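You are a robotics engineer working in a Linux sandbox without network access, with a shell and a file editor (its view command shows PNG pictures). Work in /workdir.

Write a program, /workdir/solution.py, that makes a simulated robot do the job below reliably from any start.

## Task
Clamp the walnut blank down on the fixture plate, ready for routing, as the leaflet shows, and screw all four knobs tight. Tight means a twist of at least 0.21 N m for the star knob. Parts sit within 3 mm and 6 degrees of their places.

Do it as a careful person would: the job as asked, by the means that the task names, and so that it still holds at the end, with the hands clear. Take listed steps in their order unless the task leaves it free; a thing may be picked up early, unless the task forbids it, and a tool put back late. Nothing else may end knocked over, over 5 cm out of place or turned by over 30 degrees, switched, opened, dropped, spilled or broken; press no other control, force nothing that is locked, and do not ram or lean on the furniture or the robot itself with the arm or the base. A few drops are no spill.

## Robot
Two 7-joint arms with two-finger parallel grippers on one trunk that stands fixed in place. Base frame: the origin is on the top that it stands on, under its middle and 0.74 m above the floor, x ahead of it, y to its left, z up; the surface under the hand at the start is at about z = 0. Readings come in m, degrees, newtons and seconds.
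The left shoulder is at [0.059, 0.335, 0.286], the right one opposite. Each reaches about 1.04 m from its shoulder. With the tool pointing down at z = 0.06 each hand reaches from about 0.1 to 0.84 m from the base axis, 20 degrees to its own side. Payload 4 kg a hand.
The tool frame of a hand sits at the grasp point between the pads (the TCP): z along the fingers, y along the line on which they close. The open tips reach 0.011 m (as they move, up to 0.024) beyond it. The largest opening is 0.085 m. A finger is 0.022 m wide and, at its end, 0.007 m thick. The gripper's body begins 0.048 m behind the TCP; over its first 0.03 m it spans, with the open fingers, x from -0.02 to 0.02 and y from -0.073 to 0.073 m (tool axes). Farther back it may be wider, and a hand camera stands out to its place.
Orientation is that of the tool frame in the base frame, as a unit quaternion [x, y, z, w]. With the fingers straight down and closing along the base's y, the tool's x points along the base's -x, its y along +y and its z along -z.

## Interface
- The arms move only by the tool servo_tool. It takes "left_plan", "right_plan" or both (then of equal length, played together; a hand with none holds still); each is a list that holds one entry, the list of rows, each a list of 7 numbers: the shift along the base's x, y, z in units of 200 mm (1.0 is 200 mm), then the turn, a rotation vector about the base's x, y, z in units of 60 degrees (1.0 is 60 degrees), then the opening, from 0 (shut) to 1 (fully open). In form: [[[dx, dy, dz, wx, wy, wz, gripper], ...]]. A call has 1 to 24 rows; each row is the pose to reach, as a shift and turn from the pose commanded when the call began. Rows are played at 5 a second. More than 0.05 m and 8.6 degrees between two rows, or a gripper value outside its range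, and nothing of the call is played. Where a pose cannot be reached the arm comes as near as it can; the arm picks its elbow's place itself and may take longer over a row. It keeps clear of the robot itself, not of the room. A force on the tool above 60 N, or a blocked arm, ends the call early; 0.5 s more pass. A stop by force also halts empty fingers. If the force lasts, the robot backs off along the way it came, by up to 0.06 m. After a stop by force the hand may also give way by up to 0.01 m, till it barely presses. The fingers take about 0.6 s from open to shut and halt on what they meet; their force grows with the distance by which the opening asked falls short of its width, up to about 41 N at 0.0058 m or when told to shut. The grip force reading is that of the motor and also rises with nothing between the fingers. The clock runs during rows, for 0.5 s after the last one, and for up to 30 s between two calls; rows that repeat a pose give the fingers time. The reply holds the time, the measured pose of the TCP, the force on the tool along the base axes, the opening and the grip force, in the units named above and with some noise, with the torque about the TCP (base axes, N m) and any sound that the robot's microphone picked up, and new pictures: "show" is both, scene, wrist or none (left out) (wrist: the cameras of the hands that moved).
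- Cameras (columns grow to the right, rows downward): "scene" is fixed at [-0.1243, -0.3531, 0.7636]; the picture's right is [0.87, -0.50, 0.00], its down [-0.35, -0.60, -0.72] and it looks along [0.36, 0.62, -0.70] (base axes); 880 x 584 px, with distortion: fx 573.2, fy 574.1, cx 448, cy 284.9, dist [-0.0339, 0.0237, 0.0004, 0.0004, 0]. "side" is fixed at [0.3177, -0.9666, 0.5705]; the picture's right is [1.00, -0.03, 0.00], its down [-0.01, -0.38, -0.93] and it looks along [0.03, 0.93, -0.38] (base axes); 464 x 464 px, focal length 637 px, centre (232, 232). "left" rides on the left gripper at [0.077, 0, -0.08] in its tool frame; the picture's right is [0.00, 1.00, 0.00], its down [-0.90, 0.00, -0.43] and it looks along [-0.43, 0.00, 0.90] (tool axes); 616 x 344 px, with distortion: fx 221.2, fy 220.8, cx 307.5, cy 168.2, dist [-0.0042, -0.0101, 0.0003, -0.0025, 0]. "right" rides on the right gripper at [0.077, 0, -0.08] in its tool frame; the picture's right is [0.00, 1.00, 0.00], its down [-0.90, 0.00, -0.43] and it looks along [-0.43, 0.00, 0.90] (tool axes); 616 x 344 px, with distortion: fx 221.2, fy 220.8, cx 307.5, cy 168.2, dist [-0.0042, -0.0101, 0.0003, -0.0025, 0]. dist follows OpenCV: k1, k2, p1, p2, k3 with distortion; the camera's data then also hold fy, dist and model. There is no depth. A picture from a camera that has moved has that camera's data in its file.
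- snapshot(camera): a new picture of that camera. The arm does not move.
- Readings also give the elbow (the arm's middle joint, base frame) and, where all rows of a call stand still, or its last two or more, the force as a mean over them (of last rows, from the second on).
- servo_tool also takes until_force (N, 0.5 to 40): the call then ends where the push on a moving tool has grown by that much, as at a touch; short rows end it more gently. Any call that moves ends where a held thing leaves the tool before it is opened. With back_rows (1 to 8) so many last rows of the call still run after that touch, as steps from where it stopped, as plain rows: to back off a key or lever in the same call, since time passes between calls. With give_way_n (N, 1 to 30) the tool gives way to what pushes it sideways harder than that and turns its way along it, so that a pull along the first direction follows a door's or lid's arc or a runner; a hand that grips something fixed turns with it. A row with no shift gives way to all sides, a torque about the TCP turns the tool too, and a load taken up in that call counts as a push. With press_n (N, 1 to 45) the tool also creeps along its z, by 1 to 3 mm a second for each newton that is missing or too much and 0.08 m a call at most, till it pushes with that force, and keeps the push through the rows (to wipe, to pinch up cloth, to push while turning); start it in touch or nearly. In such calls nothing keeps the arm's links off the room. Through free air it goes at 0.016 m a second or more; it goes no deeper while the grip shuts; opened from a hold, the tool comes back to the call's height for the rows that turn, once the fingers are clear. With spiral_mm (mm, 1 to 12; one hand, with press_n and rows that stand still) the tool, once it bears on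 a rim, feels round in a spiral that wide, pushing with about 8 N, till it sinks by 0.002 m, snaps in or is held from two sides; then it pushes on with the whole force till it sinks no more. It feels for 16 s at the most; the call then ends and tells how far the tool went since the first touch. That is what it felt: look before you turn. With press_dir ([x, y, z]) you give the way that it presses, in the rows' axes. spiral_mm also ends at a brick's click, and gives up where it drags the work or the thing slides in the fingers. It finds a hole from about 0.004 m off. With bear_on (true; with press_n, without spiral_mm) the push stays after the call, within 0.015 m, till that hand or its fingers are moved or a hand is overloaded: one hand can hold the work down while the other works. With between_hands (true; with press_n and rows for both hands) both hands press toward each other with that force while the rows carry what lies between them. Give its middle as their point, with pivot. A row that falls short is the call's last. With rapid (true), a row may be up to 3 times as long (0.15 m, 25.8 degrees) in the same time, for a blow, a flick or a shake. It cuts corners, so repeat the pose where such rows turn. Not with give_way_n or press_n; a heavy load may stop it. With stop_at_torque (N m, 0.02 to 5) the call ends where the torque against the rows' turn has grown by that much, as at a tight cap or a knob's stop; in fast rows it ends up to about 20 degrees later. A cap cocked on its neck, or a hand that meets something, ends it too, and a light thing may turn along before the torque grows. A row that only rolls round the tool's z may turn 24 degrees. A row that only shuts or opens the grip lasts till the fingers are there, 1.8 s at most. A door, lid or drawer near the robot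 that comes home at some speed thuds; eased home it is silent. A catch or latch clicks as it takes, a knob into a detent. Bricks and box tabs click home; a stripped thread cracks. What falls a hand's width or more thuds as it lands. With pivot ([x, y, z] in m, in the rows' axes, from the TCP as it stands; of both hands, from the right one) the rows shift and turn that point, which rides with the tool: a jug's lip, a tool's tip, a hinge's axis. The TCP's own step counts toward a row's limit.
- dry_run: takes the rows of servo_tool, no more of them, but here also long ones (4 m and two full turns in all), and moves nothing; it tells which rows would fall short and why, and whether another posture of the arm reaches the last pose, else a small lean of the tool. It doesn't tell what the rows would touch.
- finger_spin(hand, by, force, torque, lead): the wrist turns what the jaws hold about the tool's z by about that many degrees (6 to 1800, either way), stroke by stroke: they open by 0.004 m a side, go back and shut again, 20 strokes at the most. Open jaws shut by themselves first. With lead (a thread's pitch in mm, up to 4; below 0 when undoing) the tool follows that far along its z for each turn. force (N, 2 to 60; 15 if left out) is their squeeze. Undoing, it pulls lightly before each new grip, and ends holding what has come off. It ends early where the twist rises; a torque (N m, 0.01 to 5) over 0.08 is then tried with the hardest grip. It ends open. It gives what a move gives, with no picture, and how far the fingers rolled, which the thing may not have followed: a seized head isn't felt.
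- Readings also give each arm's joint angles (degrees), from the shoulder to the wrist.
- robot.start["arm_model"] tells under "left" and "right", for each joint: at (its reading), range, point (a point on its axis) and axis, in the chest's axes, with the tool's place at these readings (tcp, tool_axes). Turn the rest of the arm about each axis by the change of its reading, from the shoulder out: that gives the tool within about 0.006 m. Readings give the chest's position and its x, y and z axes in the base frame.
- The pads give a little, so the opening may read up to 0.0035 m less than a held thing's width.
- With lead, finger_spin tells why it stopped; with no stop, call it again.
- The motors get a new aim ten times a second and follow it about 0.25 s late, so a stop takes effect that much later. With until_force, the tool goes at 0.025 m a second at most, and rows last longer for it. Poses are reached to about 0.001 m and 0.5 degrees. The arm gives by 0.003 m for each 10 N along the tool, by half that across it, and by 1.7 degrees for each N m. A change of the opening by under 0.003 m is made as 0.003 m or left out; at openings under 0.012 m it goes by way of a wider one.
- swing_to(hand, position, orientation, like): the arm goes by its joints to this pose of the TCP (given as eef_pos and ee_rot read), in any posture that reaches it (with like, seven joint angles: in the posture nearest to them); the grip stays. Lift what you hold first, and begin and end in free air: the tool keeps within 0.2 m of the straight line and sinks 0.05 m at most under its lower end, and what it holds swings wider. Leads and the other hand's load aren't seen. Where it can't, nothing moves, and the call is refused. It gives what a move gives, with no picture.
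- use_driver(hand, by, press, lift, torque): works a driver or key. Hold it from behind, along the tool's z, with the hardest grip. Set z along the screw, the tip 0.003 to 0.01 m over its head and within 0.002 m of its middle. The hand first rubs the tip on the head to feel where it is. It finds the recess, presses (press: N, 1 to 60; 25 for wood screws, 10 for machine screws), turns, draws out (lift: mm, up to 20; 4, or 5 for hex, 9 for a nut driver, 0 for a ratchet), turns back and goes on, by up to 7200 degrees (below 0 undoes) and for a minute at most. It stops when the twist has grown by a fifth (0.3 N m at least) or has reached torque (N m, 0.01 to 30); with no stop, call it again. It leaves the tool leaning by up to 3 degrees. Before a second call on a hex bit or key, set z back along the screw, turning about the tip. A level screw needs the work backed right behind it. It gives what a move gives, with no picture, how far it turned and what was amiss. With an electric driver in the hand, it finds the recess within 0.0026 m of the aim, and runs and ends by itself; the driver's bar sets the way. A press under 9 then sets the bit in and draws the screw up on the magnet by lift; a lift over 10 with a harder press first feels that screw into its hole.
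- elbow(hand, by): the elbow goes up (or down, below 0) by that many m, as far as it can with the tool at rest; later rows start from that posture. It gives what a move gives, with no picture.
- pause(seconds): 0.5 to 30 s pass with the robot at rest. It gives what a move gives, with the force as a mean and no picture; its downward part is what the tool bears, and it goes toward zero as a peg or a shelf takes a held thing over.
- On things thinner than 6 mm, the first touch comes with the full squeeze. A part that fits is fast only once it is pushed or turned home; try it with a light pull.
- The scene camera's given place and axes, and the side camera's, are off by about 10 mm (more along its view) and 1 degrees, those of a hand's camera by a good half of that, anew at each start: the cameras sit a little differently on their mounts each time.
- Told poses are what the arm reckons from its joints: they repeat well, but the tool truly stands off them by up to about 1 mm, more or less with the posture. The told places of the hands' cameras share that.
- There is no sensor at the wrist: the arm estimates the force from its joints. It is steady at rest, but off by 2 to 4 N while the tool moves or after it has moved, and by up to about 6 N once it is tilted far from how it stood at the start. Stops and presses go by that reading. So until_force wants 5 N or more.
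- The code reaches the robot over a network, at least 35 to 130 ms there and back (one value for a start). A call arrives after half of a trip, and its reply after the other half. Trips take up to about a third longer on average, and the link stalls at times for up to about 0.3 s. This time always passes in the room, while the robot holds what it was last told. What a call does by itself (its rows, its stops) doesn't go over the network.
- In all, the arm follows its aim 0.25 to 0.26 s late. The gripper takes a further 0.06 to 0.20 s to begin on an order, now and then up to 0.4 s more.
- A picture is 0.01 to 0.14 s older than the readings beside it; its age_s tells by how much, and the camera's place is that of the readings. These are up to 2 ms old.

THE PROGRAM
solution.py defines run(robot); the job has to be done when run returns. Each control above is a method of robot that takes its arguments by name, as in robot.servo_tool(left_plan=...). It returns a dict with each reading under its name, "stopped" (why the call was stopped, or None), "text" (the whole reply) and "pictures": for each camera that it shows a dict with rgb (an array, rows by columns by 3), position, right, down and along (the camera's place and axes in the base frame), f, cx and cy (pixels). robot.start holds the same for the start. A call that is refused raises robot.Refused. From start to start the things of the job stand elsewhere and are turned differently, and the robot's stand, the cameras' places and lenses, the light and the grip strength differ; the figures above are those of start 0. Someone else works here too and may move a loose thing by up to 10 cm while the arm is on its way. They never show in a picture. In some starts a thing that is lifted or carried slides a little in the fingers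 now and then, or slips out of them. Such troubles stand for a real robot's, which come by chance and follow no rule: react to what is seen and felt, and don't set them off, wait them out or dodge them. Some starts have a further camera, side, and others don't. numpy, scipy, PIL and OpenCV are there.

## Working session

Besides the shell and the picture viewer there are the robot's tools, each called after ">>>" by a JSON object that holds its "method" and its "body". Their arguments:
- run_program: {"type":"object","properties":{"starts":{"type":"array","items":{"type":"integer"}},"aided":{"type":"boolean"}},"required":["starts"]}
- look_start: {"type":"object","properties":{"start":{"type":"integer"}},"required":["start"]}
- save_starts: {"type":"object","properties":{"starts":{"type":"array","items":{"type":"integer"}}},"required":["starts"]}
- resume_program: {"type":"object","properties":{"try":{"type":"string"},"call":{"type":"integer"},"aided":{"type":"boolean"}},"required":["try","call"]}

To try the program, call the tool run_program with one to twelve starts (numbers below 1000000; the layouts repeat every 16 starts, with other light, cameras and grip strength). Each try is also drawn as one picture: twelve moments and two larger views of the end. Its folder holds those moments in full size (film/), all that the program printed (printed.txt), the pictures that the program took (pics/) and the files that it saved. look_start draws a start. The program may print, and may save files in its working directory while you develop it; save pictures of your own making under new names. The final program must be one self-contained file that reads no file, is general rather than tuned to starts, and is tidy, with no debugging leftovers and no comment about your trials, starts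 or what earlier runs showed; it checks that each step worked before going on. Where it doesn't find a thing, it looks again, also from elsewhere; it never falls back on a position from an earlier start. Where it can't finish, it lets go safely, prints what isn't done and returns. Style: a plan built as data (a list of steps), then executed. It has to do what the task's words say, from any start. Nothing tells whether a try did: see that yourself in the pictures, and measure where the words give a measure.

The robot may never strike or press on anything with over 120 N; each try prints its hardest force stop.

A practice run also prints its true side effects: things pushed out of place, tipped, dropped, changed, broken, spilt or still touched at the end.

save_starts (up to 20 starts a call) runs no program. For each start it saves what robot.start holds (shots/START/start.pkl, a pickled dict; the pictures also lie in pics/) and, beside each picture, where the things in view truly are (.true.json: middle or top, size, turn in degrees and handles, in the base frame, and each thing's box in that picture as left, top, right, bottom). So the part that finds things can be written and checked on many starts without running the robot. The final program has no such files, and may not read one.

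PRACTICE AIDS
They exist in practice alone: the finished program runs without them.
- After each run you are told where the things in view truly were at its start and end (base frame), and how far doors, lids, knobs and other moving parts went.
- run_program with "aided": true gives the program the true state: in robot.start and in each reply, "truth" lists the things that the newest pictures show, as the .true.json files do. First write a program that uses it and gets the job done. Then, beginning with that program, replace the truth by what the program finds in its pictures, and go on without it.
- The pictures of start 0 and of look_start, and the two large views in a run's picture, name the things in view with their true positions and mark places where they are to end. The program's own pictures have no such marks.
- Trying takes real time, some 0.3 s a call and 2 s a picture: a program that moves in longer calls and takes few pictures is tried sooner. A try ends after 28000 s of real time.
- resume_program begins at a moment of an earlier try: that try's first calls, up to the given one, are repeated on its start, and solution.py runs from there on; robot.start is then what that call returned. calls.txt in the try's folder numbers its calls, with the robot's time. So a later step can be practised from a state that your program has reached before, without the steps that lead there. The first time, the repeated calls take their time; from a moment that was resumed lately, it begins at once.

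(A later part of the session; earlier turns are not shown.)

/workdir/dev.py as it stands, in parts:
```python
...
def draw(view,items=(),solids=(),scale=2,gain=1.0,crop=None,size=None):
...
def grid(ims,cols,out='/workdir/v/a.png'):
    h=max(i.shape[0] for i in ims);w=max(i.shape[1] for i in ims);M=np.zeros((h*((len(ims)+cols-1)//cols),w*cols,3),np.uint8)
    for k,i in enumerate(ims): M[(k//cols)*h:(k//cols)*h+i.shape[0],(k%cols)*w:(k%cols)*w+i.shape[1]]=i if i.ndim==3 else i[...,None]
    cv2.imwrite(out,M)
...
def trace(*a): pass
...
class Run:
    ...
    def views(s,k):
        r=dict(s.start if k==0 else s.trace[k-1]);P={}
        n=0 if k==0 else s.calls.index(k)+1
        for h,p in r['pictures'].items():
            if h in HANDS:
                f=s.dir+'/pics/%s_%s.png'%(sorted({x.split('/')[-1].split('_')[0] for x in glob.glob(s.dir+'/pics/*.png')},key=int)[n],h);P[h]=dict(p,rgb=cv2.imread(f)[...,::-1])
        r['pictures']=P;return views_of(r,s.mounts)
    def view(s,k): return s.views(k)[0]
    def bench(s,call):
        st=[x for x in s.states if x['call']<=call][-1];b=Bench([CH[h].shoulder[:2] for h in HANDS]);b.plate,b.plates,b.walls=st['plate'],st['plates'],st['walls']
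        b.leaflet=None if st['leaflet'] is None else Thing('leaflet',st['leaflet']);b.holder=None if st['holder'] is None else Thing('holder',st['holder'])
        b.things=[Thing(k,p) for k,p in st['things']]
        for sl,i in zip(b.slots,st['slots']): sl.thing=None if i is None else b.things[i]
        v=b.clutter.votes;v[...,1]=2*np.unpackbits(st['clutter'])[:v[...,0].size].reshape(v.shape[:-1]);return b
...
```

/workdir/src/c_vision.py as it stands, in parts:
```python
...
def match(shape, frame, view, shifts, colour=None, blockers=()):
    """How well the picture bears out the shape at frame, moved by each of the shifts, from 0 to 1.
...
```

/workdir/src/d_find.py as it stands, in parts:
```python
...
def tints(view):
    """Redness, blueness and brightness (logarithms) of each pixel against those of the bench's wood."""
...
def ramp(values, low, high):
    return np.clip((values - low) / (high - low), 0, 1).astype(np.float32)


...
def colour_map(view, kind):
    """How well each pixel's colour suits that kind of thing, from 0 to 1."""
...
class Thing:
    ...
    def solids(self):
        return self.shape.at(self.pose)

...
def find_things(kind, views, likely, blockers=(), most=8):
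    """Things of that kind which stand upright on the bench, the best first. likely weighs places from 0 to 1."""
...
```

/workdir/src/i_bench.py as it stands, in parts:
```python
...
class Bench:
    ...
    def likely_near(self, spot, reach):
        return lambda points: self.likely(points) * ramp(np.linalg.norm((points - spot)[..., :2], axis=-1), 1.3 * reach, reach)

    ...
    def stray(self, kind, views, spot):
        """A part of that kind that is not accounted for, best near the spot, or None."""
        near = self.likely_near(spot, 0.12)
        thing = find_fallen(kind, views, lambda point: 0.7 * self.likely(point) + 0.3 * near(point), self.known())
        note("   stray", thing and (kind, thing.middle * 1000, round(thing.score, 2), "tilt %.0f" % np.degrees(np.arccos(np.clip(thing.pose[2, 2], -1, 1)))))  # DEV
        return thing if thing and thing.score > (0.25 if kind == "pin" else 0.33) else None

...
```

```bash
cd /workdir; cat notes.py | head -20; for s in 150 154 158 159; do echo == $s; python3 notes.py "025_start$s" -g 'TROUBLE| move |slide touch|stray|in slot|call|halt|straighten ' | cut -c1-170; done
```

```text
import sys,re,glob
# notes.py run [from [to]] [-g regex]
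a=sys.argv[1:];pat=None
if '-g' in a: i=a.index('-g');pat=a[i+1];del a[i:i+2]
for d in sorted(glob.glob('/workdir/runs/'+a[0])):
    lo=int(a[1]) if len(a)>1 else 0;hi=int(a[2]) if len(a)>2 else 9999;print('==',d.split('/')[-1]);n=0
    for l in open(d+'/notes.txt'):
        if l[0]=='#': n=int(l[1:].split()[0])
        if not lo<=n<=hi: continue
        l=re.sub(r"; the commanded pose[a-zA-Z ,']*"," ",l.rstrip());l=re.sub(r"stopped in row \d+ \(\w+ hand\): ","",l)
        l=l.replace("the force on the tool changed by as much as was asked","touch").replace("it sank and bears again, or is held from two sides","sank").replace("(the readings are from after the stop)","")
        l=re.sub(r" +"," ",l).replace("[ ","[").replace(" ]","]").replace(" []","")
        if pat and not re.search(pat,l): continue
        if not pat and re.search("vantage| seen |sighting|calibrated|call servo_tool (touch|sank)",l): continue
        print(l[:200])
== 150
== 025_start150
#5 straighten right [-37.2 -5.6 30.1 107. 2.7 77.6 -3.2] 0.0 23.1
#12 straighten left [8.1 42.7 -61.4 92.3 27.2 65.9 76.9] 0.0 47.1
#17 straighten left [14. -9.6 55.7 107.1 7.9 78.5 -10.2] 0.0 63.9
#20 straighten right [-0.9 12.5 -54.6 115.6 11.9 45.7 0.5] 0.0 73.2
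#30 move pin right [209.77 234.45 29.] -> [0. 84. 10.] cost 0.1 lean [0] 12.0 22.0
#42 move pin right [209.76 286.45 29.] -> [0. -84. 10.] cost 1.8 lean [0] 12.0 22.0
#56 move blank right [172.1 24.77 9.5] -> [0. 0. 24.] cost 19.9 lean [0] 56.0 61.0
#60 call servo_tool touch
#61 TROUBLE the fingers did not get round the blank
#61 move blank left [172.9 24.79 9.5] -> [0. 0. 24.] cost 24.3 lean [0] 56.0 61.0
#63 straighten right [-41. -5. 26.7 106.6 2.1 77.9 -2.9] 0.0 194.6
#66 halt 44 177
#67 straighten left [-30.2 3.5 -12.8 110.9 1.1 65.4 -43.9] 0.0 202.2
#84 move block left [439.25 382.74 16.5] -> [80. 45. 17.] cost 2.0 lean [0] 40.0 50.0
#97 move block right [308.05 256.98 16.5] -> [80. -45. 17.] cost 2.6 lean [0] 40.0 50.0
#114 move block right [233.52 338.25 16.5] -> [-80. 45. 17.] cost 4.0 lean [0] 40.0 50.0
#128 move block right [339.37 324.4 16.5] -> [-80. -45. 17.] cost 4.3 lean [15] 40.0 50.0
#139 move strap left [229.08 -311.73 6.] -> [-48. -45. 43.] cost 4.6 lean [0] 24.0 34.0
#146 call servo_tool touch
#147 TROUBLE the strap was moved
#151 stray ('strap', array([265.38, -348.92, 6.38]), np.float64(0.82), 'tilt 0')
#151 move strap left [431.88 -269.32 6.] -> [48. 45. 43.] cost 3.7 lean [0] 24.0 34.0
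#151 straighten left [50.8 57.4 -52.1 70.7 44.4 71.9 62.7] 0.0 384.2
#168 move strap left [265.38 -348.92 6.38] -> [-48. -45. 43.] cost 5.6 lean [0] 24.0 34.0
#180 move strap left [351.98 -371.56 6.] -> [48. -45. 43.] cost 8.4 lean [15] 24.0 34.0
#194 move strap left [137.59 -249.12 6.] -> [-48. 45. 43.] cost 16.2 lean [30] 24.0 34.0
#207 call servo_tool touch
#208 call servo_tool sank
#210 move knob left [256.48 -200.54 13.5] -> [48. 45. 55.] cost 0.1 lean [0] 30.0 40.0
#222 call servo_tool touch
#224 call servo_tool touch
#226 call finger_spin the twist at the wrist rose to the torque asked for
#227 call finger_spin the twist at the wrist rose to the torque asked for
#229 move knob left [177.41 -153.94 13.5] -> [-48. -45. 55.] cost 1.0 lean [0] 30.0 40.0
#239 call servo_tool touch
#241 call servo_tool touch
#243 call finger_spin the twist at the wrist rose to the torque asked for
#244 call finger_spin the twist at the wrist rose to the torque asked for
#246 move knob right [537.6 -290.41 13.5] -> [-48. 45. 55.] cost 4.9 lean [0] 30.0 40.0
#263 call servo_tool touch
#265 call servo_tool touch
#267 call finger_spin the twist at the wrist rose to the torque asked for
#268 call finger_spin the twist at the wrist rose to the torque asked for
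#270 move knob right [415.85 -369.67 13.5] -> [48. -45. 55.] cost 5.6 lean [0] 30.0 40.0
#283 call servo_tool touch
#285 call servo_tool touch
#287 call finger_spin the twist at the wrist rose to the torque asked for
#288 call finger_spin the twist at the wrist rose to the torque asked for
#292 straighten right [-5.9 -9.7 55.7 107.1 8.2 78.7 -10.2] 0.0 1263.9
== 154
== 025_start154
#5 straighten right [-38.1 -5.3 29.4 106.8 2.6 77.8 -3.3] 0.0 21.2
#12 straighten left [21.7 47.6 -56.5 79.3 28.1 70.5 73.6] 0.0 45.8
#22 straighten right [-9.9 27.7 -51.6 105.6 13. 64.3 119.] 0.0 80.2
#27 straighten right [77.3 25.6 44.7 106. -10.8 65.1 -133.4] 0.0 95.7
#33 move pin right [210.32 134.64 29.02] -> [0. 84. 10.] cost 0.8 lean [0] 12.0 22.0
#47 move pin right [209.87 186.64 28.98] -> [0. -84. 10.] cost 2.7 lean [15] 12.0 22.0
#62 move blank right [360.22 56.76 9.5] -> [0. 0. 24.] cost 4.0 lean [0] 56.0 66.0
#73 move block right [415.55 237.4 16.5] -> [80. 45. 17.] cost 1.0 lean [0] 40.0 50.0
#85 call servo_tool touch
#86 call servo_tool sank
#88 move block left [507.45 230.2 16.5] -> [80. -45. 17.] cost 2.5 lean [0] 40.0 50.0
#89 straighten right [-36.2 -5.6 31.1 106.8 2.7 77.9 -3.3] 0.0 242.3
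#107 move block right [261.52 156.8 16.5] -> [-80. 45. 17.] cost 7.1 lean [0] 40.0 50.0
#108 straighten left [38.3 -10.7 58.7 107.1 9.2 78.9 -11.5] 0.0 279.3
#122 move block left [128.76 265.17 16.5] -> [-80. -45. 17.] cost 13.6 lean [38] 40.0 50.0
#135 move strap left [287.59 -325.87 6.] -> [-48. 45. 43.] cost 3.5 lean [0] 24.0 34.0
#135 straighten left [67.4 53.1 -42.9 92.6 73.3 78.4 40.2] 0.04 337.0
#152 move strap right [251.01 -481.19 6.] -> [-48. -45. 43.] cost 13.4 lean [15] 24.0 34.0
#153 straighten left [19.7 -7. 44.8 107. 5. 78. -6.4] 0.0 374.3
#168 call servo_tool touch
#170 move strap right [444.53 -62.4 6.] -> [48. -45. 43.] cost 19.7 lean [0] 75.0 85.0
#178 TROUBLE the strap was moved
#178 straighten right [4. 49.1 -50.1 97.3 44.4 55.5 97.6] 0.05 422.7
#184 stray ('strap', array([443.34, -78.93, 6.34]), np.float64(0.72), 'tilt 0')
#184 move strap right [443.34 -78.93 6.34] -> [48. -45. 43.] cost 20.0 lean [0] 75.0 85.0
#184 straighten right [66.3 33.5 51.1 114.3 -35. 48.8 -25.8] 0.03 443.8
#194 TROUBLE the strap was moved
#194 straighten right [2.5 47.8 -49. 99.2 43.5 53.9 101.5] 0.03 469.8
#200 stray ('strap', array([442.6 , -98.95, 6.32]), np.float64(0.75), 'tilt 0')
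#200 move strap left [442.6 -98.95 6.32] -> [48. -45. 43.] cost 20.3 lean [0] 75.0 85.0
#201 straighten right [11.1 -17.1 63.6 107.6 15.6 80.3 -21.1] 0.0 496.6
#211 call servo_tool the held thing left the tool
#211 TROUBLE the part slipped out of the fingers
#215 stray ('strap', array([451.88, -105.85, 16.68]), np.float32(0.59), 'tilt 152')
#215 move strap left [451.88 -105.85 16.68] -> [314.5 99. 12.] cost 54.2 lean [3] 24.0 34.0 to tilt 180
#226 call servo_tool touch
#228 move slide strap right [369.51 -497.28 6.] [25. 43.3 0.] 22.06 [-0.35 -0.35 -0.87]
#232 call servo_tool touch
#232 slide touch [-0.09 -0.4 -0.61]
#234 move strap right [394. -455.88 6.] -> [48. 45. 43.] cost 6.4 lean [0] 24.0 34.0
#248 move strap right [318.2 98.55 6.] -> [435. 161. 44.] cost 34.9 lean [38] 24.0 34.0 to tilt 90
#255 halt 4 165
#256 straighten right [60.1 49.8 -34.7 108.2 79.8 64.7 33.2] 0.03 697.8
#258 halt 80 150
#259 straighten right [29.9 40.8 -28.3 106.3 -19.9 43.4 87.7] 0.02 705.0
#266 move strap left [435.99 167.01 37.5] -> [48. -45. 43.] cost 12.8 lean [53] 24.0 34.0
#268 straighten right [-25.2 -6.4 40.7 106.9 4.1 78.1 -5.3] 0.0 726.4
#282 move knob left [143.53 -141.41 13.5] -> [48. -45. 55.] cost 0.1 lean [0] 30.0 40.0
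#294 call servo_tool touch
#296 call servo_tool touch
#299 call finger_spin the twist at the wrist rose to the torque asked for
#300 call finger_spin the twist at the wrist rose to the torque asked for
#302 move knob left [445.41 -191.49 13.5] -> [-48. 45. 55.] cost 8.0 lean [0] 30.0 35.0
#316 call servo_tool touch
#318 call servo_tool touch
#320 call finger_spin the twist at the wrist rose to the torque asked for
#321 call finger_spin the twist at the wrist rose to the torque asked for
#323 move knob left [229.49 -395.5 13.5] -> [121. -143. 0.] cost 15.4 lean [15] 30.0 40.0 to tilt 0
#337 move knob left [121. -143.78 13.5] -> [48. 45. 55.] cost 0.2 lean [0] 30.0 40.0
#349 call servo_tool touch
#351 call servo_tool touch
#354 call finger_spin the twist at the wrist rose to the torque asked for
#355 call finger_spin the twist at the wrist rose to the torque asked for
#357 move knob left [347.9 -414.01 13.5] -> [121. -143. 0.] cost 18.1 lean [30] 30.0 40.0 to tilt 0
#370 move knob left [120.96 -142.87 13.5] -> [-48. -45. 55.] cost 0.2 lean [0] 30.0 40.0
#382 call servo_tool touch
#384 call servo_tool touch
#387 call finger_spin the twist at the wrist rose to the torque asked for
#388 call finger_spin the twist at the wrist rose to the torque asked for
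== 158
== 025_start158
#5 straighten right [-37.3 -5.4 30.2 106.8 2.6 77.9 -3.] 0.0 20.3
#19 straighten left [-36.1 -5.3 31.2 106.7 2.9 78.1 -3.4] 0.0 67.2
#23 straighten right [48. 53.9 -44.6 55.4 39. 57.4 -10.1] 0.0 78.8
#29 move pin left [260.15 736.39 29.03] -> [0. 84. 10.] cost 3.5 lean [0] 12.0 22.0
#30 straighten right [-20.5 -7.1 44.4 107.1 5.2 78.2 -6.6] 0.0 117.1
#44 move pin left [260.07 684.39 28.97] -> [0. -84. 10.] cost 2.6 lean [15] 12.0 22.0
#59 move blank left [395.31 603.33 9.5] -> [0. 0. 24.] cost 4.9 lean [15] 56.0 66.0
#67 call servo_tool the held thing left the tool
#67 TROUBLE the part slipped out of the fingers
#70 stray ('blank', array([389.95, 592.13, 9.66]), np.float64(0.35), 'tilt 0')
#70 move blank left [389.95 592.13 9.66] -> [0. 0. 24.] cost 9.9 lean [0] 56.0 66.0
#86 move block left [317.91 725.97 16.5] -> [80. 45. 17.] cost 0.8 lean [0] 40.0 50.0
#99 call servo_tool touch
#100 call servo_tool sank
#102 move block left [344.86 803.99 16.5] -> [80. -45. 17.] cost 1.4 lean [0] 40.0 50.0
#113 call servo_tool touch
#114 call servo_tool sank
#116 move block left [218.89 594.38 16.5] -> [-80. 45. 17.] cost 3.3 lean [15] 40.0 50.0
#130 move block left [64.47 655.65 16.5] -> [-80. -45. 17.] cost 5.2 lean [15] 40.0 50.0
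#138 call servo_tool the held thing left the tool
#138 TROUBLE the part slipped out of the fingers
#141 stray ('block', array([206.01, 529.6 , 16.54]), np.float64(0.65), 'tilt 0')
#141 move block left [206.01 529.6 16.54] -> [-80. -45. 17.] cost 4.3 lean [15] 40.0 50.0
#155 move strap left [544.04 177.35 6.] -> [48. 45. 43.] cost 3.0 lean [0] 24.0 34.0
#167 move strap left [81.72 150.11 6.] -> [-48. -45. 43.] cost 9.2 lean [15] 24.0 34.0
#181 move strap left [116.89 239.72 6.] -> [-48. 45. 43.] cost 12.9 lean [30] 24.0 34.0
#192 move strap right [171.66 385.65 6.] -> [160.5 7. 0.] cost 31.0 lean [15] 24.0 34.0 to tilt 0
#206 move strap left [167.61 6.99 6.] -> [48. -45. 43.] cost 8.4 lean [15] 24.0 34.0
#220 call servo_tool touch
#222 move knob left [460.12 191.68 13.5] -> [48. 45. 55.] cost 1.0 lean [0] 30.0 40.0
#232 call servo_tool touch
#234 call servo_tool touch
#237 call finger_spin the twist at the wrist rose to the torque asked for
#238 call finger_spin the twist at the wrist rose to the torque asked for
#240 move knob left [373.31 114.84 13.5] -> [48. -45. 55.] cost 2.3 lean [0] 30.0 40.0
#253 call servo_tool touch
#255 call servo_tool touch
#258 call finger_spin the twist at the wrist rose to the torque asked for
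#259 call finger_spin the twist at the wrist rose to the torque asked for
#261 move knob left [358.09 207.38 13.5] -> [-48. 45. 55.] cost 5.0 lean [0] 30.0 40.0
#261 straighten left [-44.3 28.7 -50.4 115.7 29.2 48.4 114.] 0.03 913.0
#273 call servo_tool touch
#275 call servo_tool touch
#277 call finger_spin the twist at the wrist rose to the torque asked for
#278 call finger_spin the twist at the wrist rose to the torque asked for
#280 move knob left [322.44 262.82 13.5] -> [371. 629. 0.] cost 21.2 lean [15] 30.0 40.0 to tilt 0
#292 move knob left [370.57 629.12 13.5] -> [-48. -45. 55.] cost 3.1 lean [0] 30.0 40.0
#302 call servo_tool touch
#304 call servo_tool touch
#307 call finger_spin the twist at the wrist rose to the torque asked for
#308 call finger_spin the twist at the wrist rose to the torque asked for
#310 straighten left [-58. 18. -58.2 130.8 23.4 41.5 33.4] 0.02 1322.2
#314 straighten left [-31.9 -5.6 34.8 106.7 3.4 78. -4.1] 0.0 1333.6
== 159
== 025_start159
#5 straighten right [-39. -4.9 28.9 106.5 2.3 78.1 -2.8] 0.0 21.6
#12 straighten left [23.9 48.8 -54.2 75.1 27. 71.4 75.5] 0.0 46.2
#17 straighten left [25.1 -8. 48.8 107.2 6.2 78.1 -8.] 0.0 61.7
#21 straighten right [-11.3 28.4 -53.8 105.7 14.1 64.4 117.8] 0.0 74.9
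#26 straighten right [76.4 24.7 42.8 106.5 -9.9 64.4 -134.9] 0.0 90.3
#32 move pin right [209.19 133.52 28.99] -> [0. 84. 10.] cost 0.8 lean [0] 12.0 22.0
#45 move pin right [208.94 185.52 29.01] -> [0. -84. 10.] cost 2.6 lean [15] 12.0 22.0
#59 move blank right [415.96 266.78 9.5] -> [0. 0. 24.] cost 3.5 lean [0] 56.0 66.0
#74 move block right [288.21 156.1 16.5] -> [80. 45. 17.] cost 1.6 lean [0] 40.0 50.0
#90 move block left [156.17 -140.87 16.5] -> [-80. 45. 17.] cost 2.8 lean [0] 40.0 50.0
#102 call servo_tool touch
#103 call servo_tool sank
#105 move block left [266.06 268.79 16.5] -> [-80. -45. 17.] cost 4.8 lean [15] 40.0 50.0
#120 move block right [115.17 227.13 16.5] -> [80. -45. 17.] cost 16.2 lean [15] 40.0 50.0
#137 move strap right [505.81 -398.71 6.] -> [48. 45. 43.] cost 4.1 lean [0] 24.0 34.0
#137 straighten right [-16.4 52.5 -62.8 100. 38.2 69.2 121.2] 0.06 337.6
#153 move strap left [207.71 -344.25 6.] -> [-48. 45. 43.] cost 4.9 lean [0] 24.0 34.0
#155 straighten right [-8.1 -9.7 53.6 107.5 8. 78.1 -10.5] 0.0 386.6
#173 move strap left [157.48 -209.82 6.] -> [48. -45. 43.] cost 3.8 lean [0] 24.0 34.0
#187 move strap right [361.88 -407.93 6.] -> [-48. -45. 43.] cost 10.3 lean [15] 24.0 34.0
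#202 move knob left [335.01 -323.78 13.5] -> [48. -45. 55.] cost 4.3 lean [0] 30.0 40.0
#215 call servo_tool touch
#217 call servo_tool touch
#220 call finger_spin the twist at the wrist rose to the torque asked for
#221 call finger_spin the twist at the wrist rose to the torque asked for
#223 move knob left [404.55 -275.71 13.5] -> [-48. 45. 55.] cost 6.0 lean [0] 30.0 40.0
#236 call servo_tool touch
#238 call servo_tool touch
#241 call finger_spin the twist at the wrist rose to the torque asked for
#242 call finger_spin the twist at the wrist rose to the torque asked for
#244 move knob right [419.39 -503.59 13.5] -> [319. 79. 0.] cost 19.5 lean [30] 30.0 40.0 to tilt 0
#258 move knob right [318.79 79.08 13.5] -> [48. 45. 55.] cost 0.1 lean [0] 30.0 40.0
#267 call servo_tool touch
#269 call servo_tool touch
#272 call finger_spin the twist at the wrist rose to the torque asked for
#273 call finger_spin the twist at the wrist rose to the torque asked for
#275 move knob right [110.04 -419.5 13.5] -> [121. -153. 0.] cost 20.8 lean [30] 30.0 40.0 to tilt 0
#275 straighten right [68.6 27.5 42.7 111.4 -24.7 50.6 -112.2] 0.03 1095.0
#290 move knob left [121.31 -153.16 13.5] -> [-48. -45. 55.] cost 2.2 lean [0] 30.0 40.0
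#305 call servo_tool touch
#307 call servo_tool touch
#310 call finger_spin the twist at the wrist rose to the torque asked for
#311 call finger_spin the twist at the wrist rose to the torque asked for
```

```bash
cd /workdir; python3 notes.py 025_start154 170 215; python3 notes.py 025_start158 59 76; python3 notes.py 025_start150 56 62; cat tt.py; cat dev.py | head -120
```

```text
== 025_start154
#170 shows strap 0.91 0.85 -0.5 [0.21 -0.42 -0.59 -0. -0.2 0.32]
#170 STEP fit strap 3 of 4 405.5
#170 move strap right [444.53 -62.4 6.] -> [48. -45. 43.] cost 19.7 lean [0] 75.0 85.0
#172 refit strap 0.86 [0.9 -1.12 0.] -0.1
#175 at grasp [0.88 -0.12 -0.57 -0.2 0.1 -0.14]
#176 gap 66.9 75.0
#178 refit strap 0.55 [-0.11 -6.18 0.] 182.1
#178 TROUBLE the strap was moved
#178 straighten right [4. 49.1 -50.1 97.3 44.4 55.5 97.6] 0.05 422.7
#180 straightened [31.8 33.1 -2.7 95.5 1.5 51.4 133.8] 428.6
#184 candidate strap [443.78 -76.26 8.51] (np.float64(0.72), array([0.7 , 0.86, 0.24, 1.15]))
#184 candidate strap [525.49 1.73 70.68] (np.float32(0.1), array([0.35, 0.16, 0. , 1.]))
#184 candidate strap [516.4 16.56 58.95] (np.float32(0.11), array([0.41, 0.15, 0. , 1.]))
#184 stray ('strap', array([443.34, -78.93, 6.34]), np.float64(0.72), 'tilt 0')
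#184 move strap right [443.34 -78.93 6.34] -> [48. -45. 43.] cost 20.0 lean [0] 75.0 85.0
#184 straighten right [66.3 33.5 51.1 114.3 -35. 48.8 -25.8] 0.03 443.8
#186 straightened [30.9 23.8 0.2 111.3 -0.3 44.9 -60.6] 453.0
#188 refit strap 0.8 [0.47 -0.2 0.] -0.6
#191 at grasp [-1.21 -0.16 -0.54 0. -0.05 -0.02]
#192 gap 66.3 75.0
#194 refit strap 0.42 [0.88 -7.03 0.] 2.7
#194 TROUBLE the strap was moved
#194 straighten right [2.5 47.8 -49. 99.2 43.5 53.9 101.5] 0.03 469.8
#196 straightened [30.4 34. -2.5 98.7 1.8 47.3 137.1] 475.4
#200 candidate strap [442.99 -96.06 8.49] (np.float64(0.75), array([0.72, 0.87, 0.2 , 1.15]))
#200 stray ('strap', array([442.6 , -98.95, 6.32]), np.float64(0.75), 'tilt 0')
#200 move strap left [442.6 -98.95 6.32] -> [48. -45. 43.] cost 20.3 lean [0] 75.0 85.0
#201 straighten right [11.1 -17.1 63.6 107.6 15.6 80.3 -21.1] 0.0 496.6
#203 straightened [-67.5 -4.3 2.2 106.4 0.5 77.4 -0.4] 501.9
#205 refit strap 0.86 [0.04 0.47 0.] -0.2
#208 at grasp [-0.44 -0.76 0.26 -0.25 0.2 0.07]
#209 gap 74.9 75.0
#211 call servo_tool the held thing left the tool
#211 TROUBLE the part slipped out of the fingers
#215 candidate strap [449.22 -105.73 13.81] (np.float32(0.59), array([0.74, 0.73, 0. , 1.]))
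#215 candidate strap [523.13 -157.91 68.89] (np.float32(0.05), array([0.29, 0.08, 0. , 1.]))
#215 candidate strap [530.74 -174.14 80.42] (np.float32(0.05), array([0.3 , 0.08, 0. , 1.]))
#215 candidate strap [518.99 -178.78 60.13] (np.float32(0.05), array([0.24, 0.08, 0. , 1.15]))
#215 stray ('strap', array([451.88, -105.85, 16.68]), np.float32(0.59), 'tilt 152')
#215 move strap left [451.88 -105.85 16.68] -> [314.5 99. 12.] cost 54.2 lean [3] 24.0 34.0 to tilt 180
== 025_start158
#59 shows pin 0.54 1.0 0.0 [0.34 -0.63 0.01 -0. -0. -0.]
#59 STEP fit blank 1 of 1 169.9
#59 move blank left [395.31 603.33 9.5] -> [0. 0. 24.] cost 4.9 lean [15] 56.0 66.0
#61 refit blank 0.71 [-0.85 -0.28 0.] -0.1
#64 at grasp [-0.28 0.45 0.37 0.07 0.38 0.]
#65 gap 55.9 56.0
#67 call servo_tool the held thing left the tool
#67 TROUBLE the part slipped out of the fingers
#70 candidate blank [362.24 594.68 66.87] (np.float64(0.35), array([0.46, 0.61, 2.18, 1.15]))
#70 stray ('blank', array([389.95, 592.13, 9.66]), np.float64(0.35), 'tilt 0')
#70 move blank left [389.95 592.13 9.66] -> [0. 0. 24.] cost 9.9 lean [0] 56.0 66.0
#73 refit blank 0.65 [8.54 1.86 -0.] 0.3
#76 at grasp [0.11 -0.47 0.23 -0.01 -0.16 -0.13]
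== 025_start150
#56 shows pin 0.56 1.0 0.0 [-0.8 0.2 0. 0.01 -0. -0.]
#56 STEP fit blank 1 of 1 170.1
#56 move blank right [172.1 24.77 9.5] -> [0. 0. 24.] cost 19.9 lean [0] 56.0 61.0
#57 refit blank 0.66 [0.64 -0.03 0.] -0.1
#60 at grasp [0.28 -1.05 -4.94 0.03 0.01 0.16]
#61 refit blank 0.63 [0.17 0.05 0.] 0.0
#61 TROUBLE the fingers did not get round the blank
#61 move blank left [172.9 24.79 9.5] -> [0. 0. 24.] cost 24.3 lean [0] 56.0 61.0
import pickle,sys,glob,numpy as np
# truth of the thing of a kind nearest the active tool
s,t,_=pickle.load(open(glob.glob('runs/'+sys.argv[1])[0]+'/trace.pkl','rb'));last=None
for k in range(int(sys.argv[2]),int(sys.argv[3])+1):
    r=t[k-1];a=r['arguments'];h=a.get('hand') or ('left' if 'left_plan' in a else 'right');p=np.array(r[h+'_eef_pos'])
    c=[x for x in r.get('truth',[]) if sys.argv[4] in x['name']]
    if c:
        x=min(c,key=lambda x:np.linalg.norm(x['centre']-p));print(k,r['t'],r['control'][:5],np.round(p*1000,1),round(r[h+'_finger_gap']*1000,1),x['centre'],x['yaw'],x['tilt'])
import glob,pickle,time,json,sys
for f in sorted(glob.glob('/workdir/src/[a-y]_*.py')): exec(compile(open(f).read(),f,'exec'))
np.set_printoptions(precision=2,suppress=True,linewidth=160)
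def tool_of(e,h): return pose(e[h+'_eef_pos'],Rotation.from_quat(e[h+'_ee_rot']).as_matrix())
_st=pickle.load(open('/workdir/shots/0/start.pkl','rb'));CH={h:Chain(_st['arm_model'][h],np.array(_st['chest position'])) for h in HANDS}
def views_of(e,mounts):
    V=[]
    for h in HANDS:
        if h in e['pictures']:
            arms=[]
            for g in HANDS:
                L=CH[g].links(np.radians(e[g+'_joint angles']))[0]
                arms+=[rod(L[k],L[k+1],ARM_RADIUS) for k in range(3 if g==h else 4)]
                if g!=h: arms+=[s.at(tool_of(e,g)) for s in finger_solids(0.085)+[PALM]+HOUSINGS[:4]]
            V.append(View(e['pictures'][h],h,tool_of(e,h),e[h+'_finger_gap'],mounts,arms))
    return V
def load(path):
    log=pickle.load(open(path,'rb'));mounts={h:np.zeros(6) for h in HANDS};V=[]
    for e in log: V+=views_of(e,mounts)
    return V,mounts,log
def draw(view,items=(),solids=(),scale=2,gain=1.0,crop=None,size=None):
    im=np.clip(view.rgb[...,::-1]*gain,0,255).astype(np.uint8);o=np.zeros(2)
    if crop is not None:
        c,half=crop;c=np.clip(np.round(c).astype(int),half,view.size-half);o=c-half
        im=im[o[1]:o[1]+2*half,o[0]:o[0]+2*half]
        if size: scale=size/(2*half)
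    im=cv2.resize(im,None,fx=scale,fy=scale,interpolation=cv2.INTER_CUBIC)
    f=lambda p:np.round(((p-o)+0.5)*scale-0.5).astype(int)
    for it in items:
        sh=SHAPES[it[0]] if isinstance(it[0],str) else it[0];P=it[1];col=it[2] if len(it)>2 else (0,255,0)
        ch,_=sh.outline(carry(inverse(P),view.camera[:3,3]));pts=carry(P,sh.points[ch]);pts=pts[view.sees(pts)]
        if len(pts):
            for p in f(view.project(pts)[0]): cv2.circle(im,tuple(map(int,p)),1 if scale>2.5 else 0,col,-1)
    for s in solids:
        cs=s.corners[carry(inverse(view.camera),s.corners)[:,2]>0.005]
        if len(cs)>2: cv2.polylines(im,[cv2.convexHull(f(view.project(cs)[0]).astype(np.int32))],True,(0,255,255),1)
    return im
def grid(ims,cols,out='/workdir/v/a.png'):
    h=max(i.shape[0] for i in ims);w=max(i.shape[1] for i in ims);M=np.zeros((h*((len(ims)+cols-1)//cols),w*cols,3),np.uint8)
    for k,i in enumerate(ims): M[(k//cols)*h:(k//cols)*h+i.shape[0],(k%cols)*w:(k%cols)*w+i.shape[1]]=i if i.ndim==3 else i[...,None]
    cv2.imwrite(out,M)
def truth(s):
    T={}
    for f in glob.glob(f'/workdir/shots/{s%16}/pics/*.true.json'):
        for t in json.load(open(f))['things']: T[(t['name'],tuple(t['centre']))]=t
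    out=[]
    for t in T.values():
        k={'strap clamp':'strap','star knob':'knob','heel block':'block','walnut blank':'blank','locating pin':'pin'}.get(t['name'])
        if not k: continue
        P=flat_pose(*t['centre'][:2],0.004 if k=='pin' else 0,(t['yaw']+{'strap':-90,'knob':90}.get(k,0))*DEG)
        if k=='strap': P=P@flat_pose(0.0065,0)
        out.append((k,P))
    return out
def yaw_of(P): return np.degrees(np.arctan2(P[1,0],P[0,0]))
def note(*a): pass
def trace(*a): pass
PLATES={0:(.37,.22),1:(.32,-.03),2:(.32,-.03),3:(.32,-.03),4:(.32,-.03),5:(.32,-.03),6:(.32,-.03),7:(.32,.07),8:(.32,-.03),9:(.32,.07),10:(.32,-.13),11:(.32,-.03),12:(.32,-.13),13:(.37,.22),14:(.37,.42),15:(.32,-.03)}
class Run:
    def __init__(s,name):
        s.dir=glob.glob(f'/workdir/runs/{name}')[0];s.start,s.trace,s.states=pickle.load(open(s.dir+'/trace.pkl','rb'))
        s.mounts={h:s.states[-1]['mounts'][h].copy() for h in HANDS}
        s.calls=[k+1 for k,r in enumerate(s.trace) if r['pictures']]
    def views(s,k):
        r=dict(s.start if k==0 else s.trace[k-1]);P={}
        n=0 if k==0 else s.calls.index(k)+1
        for h,p in r['pictures'].items():
            if h in HANDS:
                f=s.dir+'/pics/%s_%s.png'%(sorted({x.split('/')[-1].split('_')[0] for x in glob.glob(s.dir+'/pics/*.png')},key=int)[n],h);P[h]=dict(p,rgb=cv2.imread(f)[...,::-1])
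        r['pictures']=P;return views_of(r,s.mounts)
    def view(s,k): return s.views(k)[0]
    def bench(s,call):
        st=[x for x in s.states if x['call']<=call][-1];b=Bench([CH[h].shoulder[:2] for h in HANDS]);b.plate,b.plates,b.walls=st['plate'],st['plates'],st['walls']
        b.leaflet=None if st['leaflet'] is None else Thing('leaflet',st['leaflet']);b.holder=None if st['holder'] is None else Thing('holder',st['holder'])
        b.things=[Thing(k,p) for k,p in st['things']]
        for sl,i in zip(b.slots,st['slots']): sl.thing=None if i is None else b.things[i]
        v=b.clutter.votes;v[...,1]=2*np.unpackbits(st['clutter'])[:v[...,0].size].reshape(v.shape[:-1]);return b
NAME={'locating pin':'pin','walnut blank':'blank','heel block':'block','strap clamp':'strap','star knob':'knob'}
def true_things(r):
    out=[]
    for t in r.get('truth',[]):
        k=NAME.get(t['name'])
        if k:
            P=flat_pose(*t['centre'],(t['yaw']+{'strap':-90,'knob':90}.get(k,0))*DEG)@pose(-SHAPES[k].middle);out.append((k,P,t))
    return out
def calls_with(R,word): return [int(l[1:].split()[0]) for l in open(R.dir+'/notes.txt') if l[0]=='#' and word in l]
def recal(R):
    plates={}
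    ks=calls_with(R,' sighting ');V=[R.view(k) for k in ks];P0=R.states[1]['plate']
    for h in HANDS:
        R.mounts[h][:]=0;S=[]
        for v in V:
            if v.hand==h:
                seen=sight_plate(v,P0,0.03,np.arange(-2,3,2)*DEG)
                if seen.support>0.65 and seen.visible>0.45: S.append((v.told,seen))
        m,plates[h],d=calibrate(S,P0);R.mounts[h][:]=m
    return plates
class FakeRobot:
    class Refused(Exception): pass
    def __init__(s,start): s.start=start
def job_at(R,call):
    job=Job(FakeRobot(dict(_st,arm_model=R.start['arm_model'])));st=[x for x in R.states if x['call']<=call][-1]
    job.bench=job.planner.bench=R.bench(call);job.planner.parks=st['parks'];job.active=st['active'];job.arms.opening=dict(st['opening']);job.arms.reading=dict(R.trace[call-1]);job.arms.mounts=R.mounts
    return job
```

```bash
cd /workdir; cat > t39.py <<'E'
from dev import *
R=Run('025_start158');b=R.bench(70);b.things=[t for t in b.things if t.kind!='blank']
V=[R.view(k) for k in R.calls if 67<k<=70];print(len(V))
print([ (t['centre'],t['yaw'],t['tilt']) for t in R.trace[69]['truth'] if 'blank' in t['name']])
t0=time.time();F=find_things('blank',V,b.likely_near(np.array([.39,.59,0]),0.12),b.solids(),3);print([(t.middle*1e3,t.score) for t in F],time.time()-t0)
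t=b.stray('blank',V,np.array([.39,.59,0]));print(t.middle*1e3,t.score)
grid([draw(v,[('blank',t.pose),('blank',F[0].pose,(0,0,255))],scale=1) for v in V]+[(colour_map(v,'blank')*255).astype(np.uint8) for v in V],3)
E
python3 t39.py
```

```text
3
[([0.399, 0.594, 0.01], -175.0, 0)]
[(array([399.33, 593.15,   9.5 ]), 0.5807223737830067), (array([377.16, 592.09,   9.5 ]), 0.39145596829631074)] 3.166412830352783
[390.   592.14   9.68] 0.35053553607924043
```

View /workdir/v/a.png

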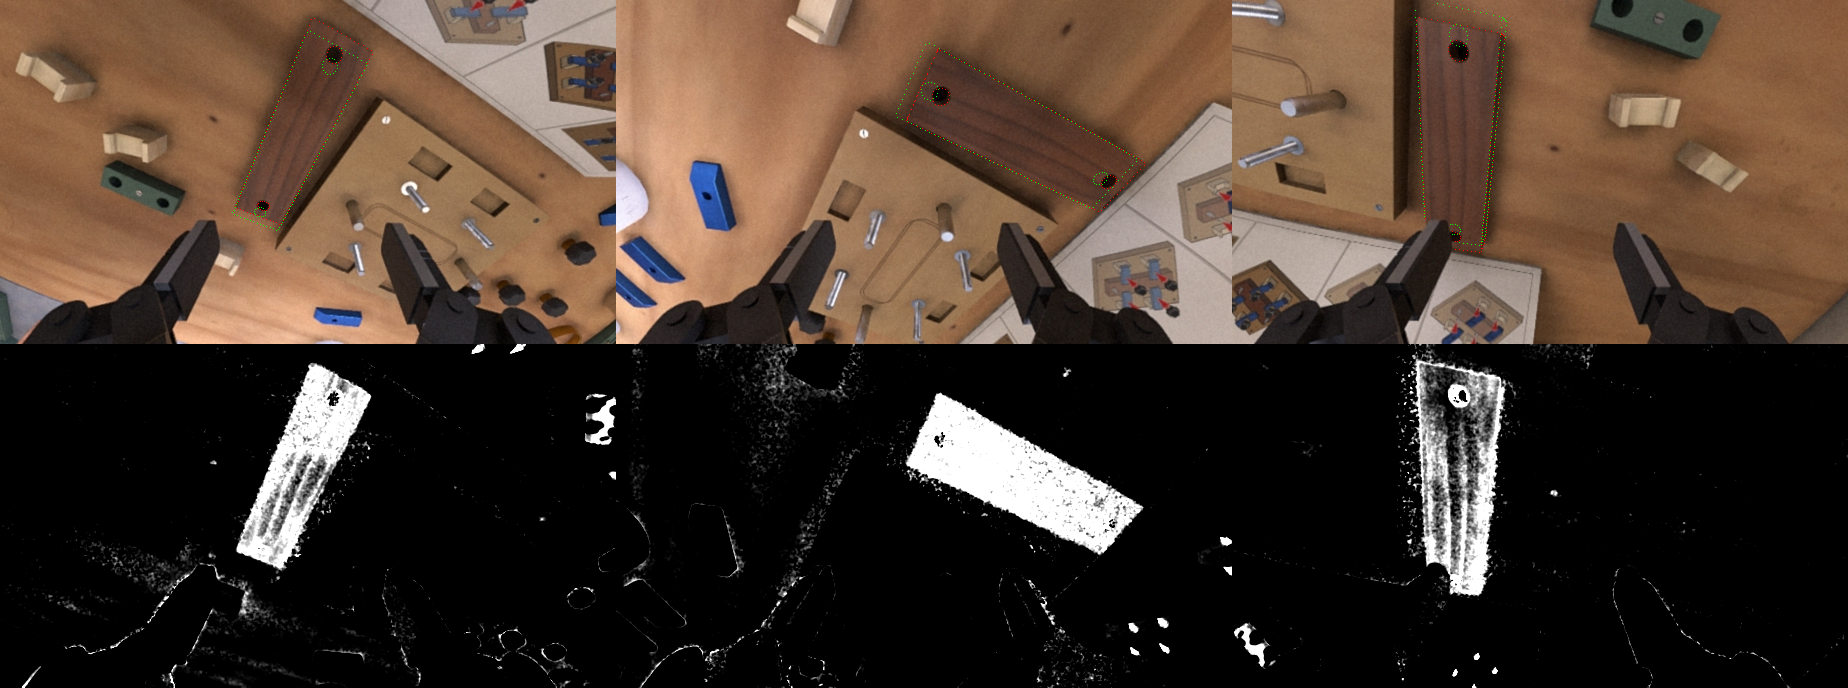

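```bash
cd /workdir; cat > t40.py <<'E'
import glob,re,collections
import numpy as np
S=collections.defaultdict(list)
for d in sorted(glob.glob('runs/0[12]*')):
    if int(d.split('/')[1][:3])<15: continue
    try: L=open(d+'/notes.txt').read().splitlines()
    except: continue
    seen=collections.defaultdict(list)
    for l in L:
        m=re.match(r'#\d+\s+seen (\w+) \[.*\] (\S+) (\S+)$',l)
        if m and m[1]!='holder': seen[m[1]].append(float(m[3]))
        m=re.match(r'#\d+\s+refit (\w+) (\S+)',l)
        if m: S['refit '+m[1]].append(float(m[2]))
        m=re.match(r'#\d+\s+shows (\w+) (\S+)',l)
        if m: S['shows '+m[1]].append(float(m[2]))
    for k,n in (('blank',1),('strap',4),('knob',4),('block',4)):
        v=sorted(seen[k],reverse=True)+[0]*5
        if seen: S['weakest true '+k].append(v[n-1]);S['best false '+k].append(v[n])
for k in sorted(S):
    v=np.array(S[k]);print(k,len(v),np.sort(v)[:6] if 'false' not in k else np.sort(v)[::-1][:6],'median',np.median(v))
E
python3 t40.py
```

```text
best false blank 47 [0.68 0.58 0.56 0.56 0.56 0.55] median 0.49
best false block 47 [0.64 0.61 0.61 0.58 0.52 0.48] median 0.34
best false knob 47 [0.55 0.5  0.5  0.48 0.41 0.4 ] median 0.31
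best false strap 47 [0.89 0.87 0.85 0.84 0.83 0.83] median 0.72
refit blank 44 [0.5  0.51 0.51 0.52 0.54 0.57] median 0.68
refit block 160 [0.01 0.01 0.02 0.03 0.05 0.48] median 0.785
refit knob 131 [0.01 0.03 0.04 0.05 0.42 0.44] median 0.86
refit pin 74 [0.45 0.46 0.64 0.69 0.7  0.71] median 0.81
refit strap 173 [0.   0.02 0.03 0.04 0.04 0.05] median 0.89
shows blank 37 [0.22 0.43 0.46 0.47 0.56 0.58] median 0.69
shows block 137 [0.54 0.56 0.57 0.59 0.6  0.62] median 0.78
shows knob 97 [0.15 0.21 0.33 0.55 0.67 0.69] median 0.8
shows pin 75 [0.33 0.39 0.4  0.46 0.47 0.49] median 0.55
shows strap 125 [0.35 0.59 0.63 0.65 0.67 0.67] median 0.85
weakest true blank 47 [0.   0.   0.56 0.62 0.65 0.66] median 0.78
weakest true block 47 [0.   0.   0.47 0.5  0.52 0.53] median 0.67
weakest true knob 47 [0.   0.   0.57 0.58 0.58 0.58] median 0.71
weakest true strap 47 [0.   0.   0.58 0.58 0.61 0.63] median 0.78
```

```bash
cd /workdir; cat > t41.py <<'E'
from dev import *
import dev
old=colour_map
@functools.lru_cache(maxsize=24)
def new(view,kind):
    if kind!='blank': return old(view,kind)
    red,blue,light=(cv2.GaussianBlur(a,(0,0),2) for a in tints(view))
    return ramp(red + blue, 0.03, 0.1) * ramp(blue-red, 0.3, 0.15) * ramp(light, 0.05, -0.1)
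for name in sys.argv[1:]:
  for d in sorted(glob.glob('runs/'+name)):
    R=Run(d.split('/')[1])
    if len(R.states)<5: continue
    end=R.states[3]['call'];V=[v for k in [0]+R.calls if k<=end for v in R.views(k)];b=R.bench(R.states[4]['call']);tr=[t for t in b.things if t.kind=='blank'];b.things=[t for t in b.things if t.kind in('strap','knob')];b.holder=None
    out=[]
    for f in (old,new):
        dev.colour_map=f
        F=find_things('blank',V,b.likely,b.solids(),7)
        out.append(' '.join('%.2f(%.0f)'%(t.score,np.linalg.norm(t.middle-tr[0].middle)*1e3) for t in F[:3]))
    print(d,' | '.join(out),flush=True)
E
(OMP_NUM_THREADS=1 python3 t41.py '025*' '024*' '023*' > v/o1.txt 2>&1 & OMP_NUM_THREADS=1 python3 t41.py '022*' '021*' '020*' > v/o2.txt 2>&1; wait); cat v/o1.txt v/o2.txt
```

```text
runs/025_start150 0.74(0) 0.47(48) 0.37(62) | 0.74(0) 0.47(38) 0.35(69)
runs/025_start154 0.82(0) 0.54(22) 0.17(859) | 0.82(0) 0.54(22) 0.17(859)
runs/025_start158 0.81(0) 0.53(29) 0.13(865) | 0.81(0) 0.55(34) 0.25(88)
runs/025_start159 0.70(0) 0.34(21) 0.10(1141) | 0.54(2) 0.36(12) 0.10(1141)
runs/024_start146 0.83(0) 0.56(38) 0.48(65) | 0.83(0) 0.60(41) 0.20(76)
runs/024_start148 0.79(0) 0.42(47) 0.33(60) | 0.73(2) 0.41(53) 0.33(61)
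runs/024_start149 0.66(0) 0.50(52) 0.44(50) | 0.74(4) 0.45(45) 0.16(89)
runs/024_start151 0.75(0) 0.52(18) 0.11(1147) | 0.75(0) 0.52(21) 0.43(51)
runs/023_start138 0.83(0) 0.55(57) 0.38(50) | 0.83(0) 0.46(47) 0.08(927)
runs/023_start145 0.84(0) 0.53(33) 0.08(1093) | 0.84(0) 0.53(33) 0.08(1093)
runs/023_start147 0.74(0) 0.49(48) 0.38(53) | 0.74(0) 0.47(54) 0.38(53)
runs/022_start129 0.82(0) 0.52(37) 0.06(1105) | 0.82(0) 0.52(37) 0.06(1105)
runs/022_start130 0.75(0) 0.56(43) 0.19(89) | 0.75(0) 0.57(41) 0.07(921)
runs/022_start132 0.78(2) 0.54(25) 0.11(895) | 0.78(2) 0.50(21) 0.11(895)
runs/022_start135 0.78(1) 0.53(20) 0.13(1191) | 0.78(1) 0.53(20) 0.13(1190)
runs/022_start141 0.79(1) 0.49(40) 0.45(58) | 0.79(1) 0.49(40) 0.45(56)
Traceback (most recent call last):
  File "/workdir/t41.py", line 11, in <module>
    R=Run(d.split('/')[1])
  File "/workdir/dev.py", line 61, in __init__
    s.mounts={h:s.states[-1]['mounts'][h].copy() for h in HANDS}
                ~~~~~~~~^^^^
IndexError: list index out of range
```

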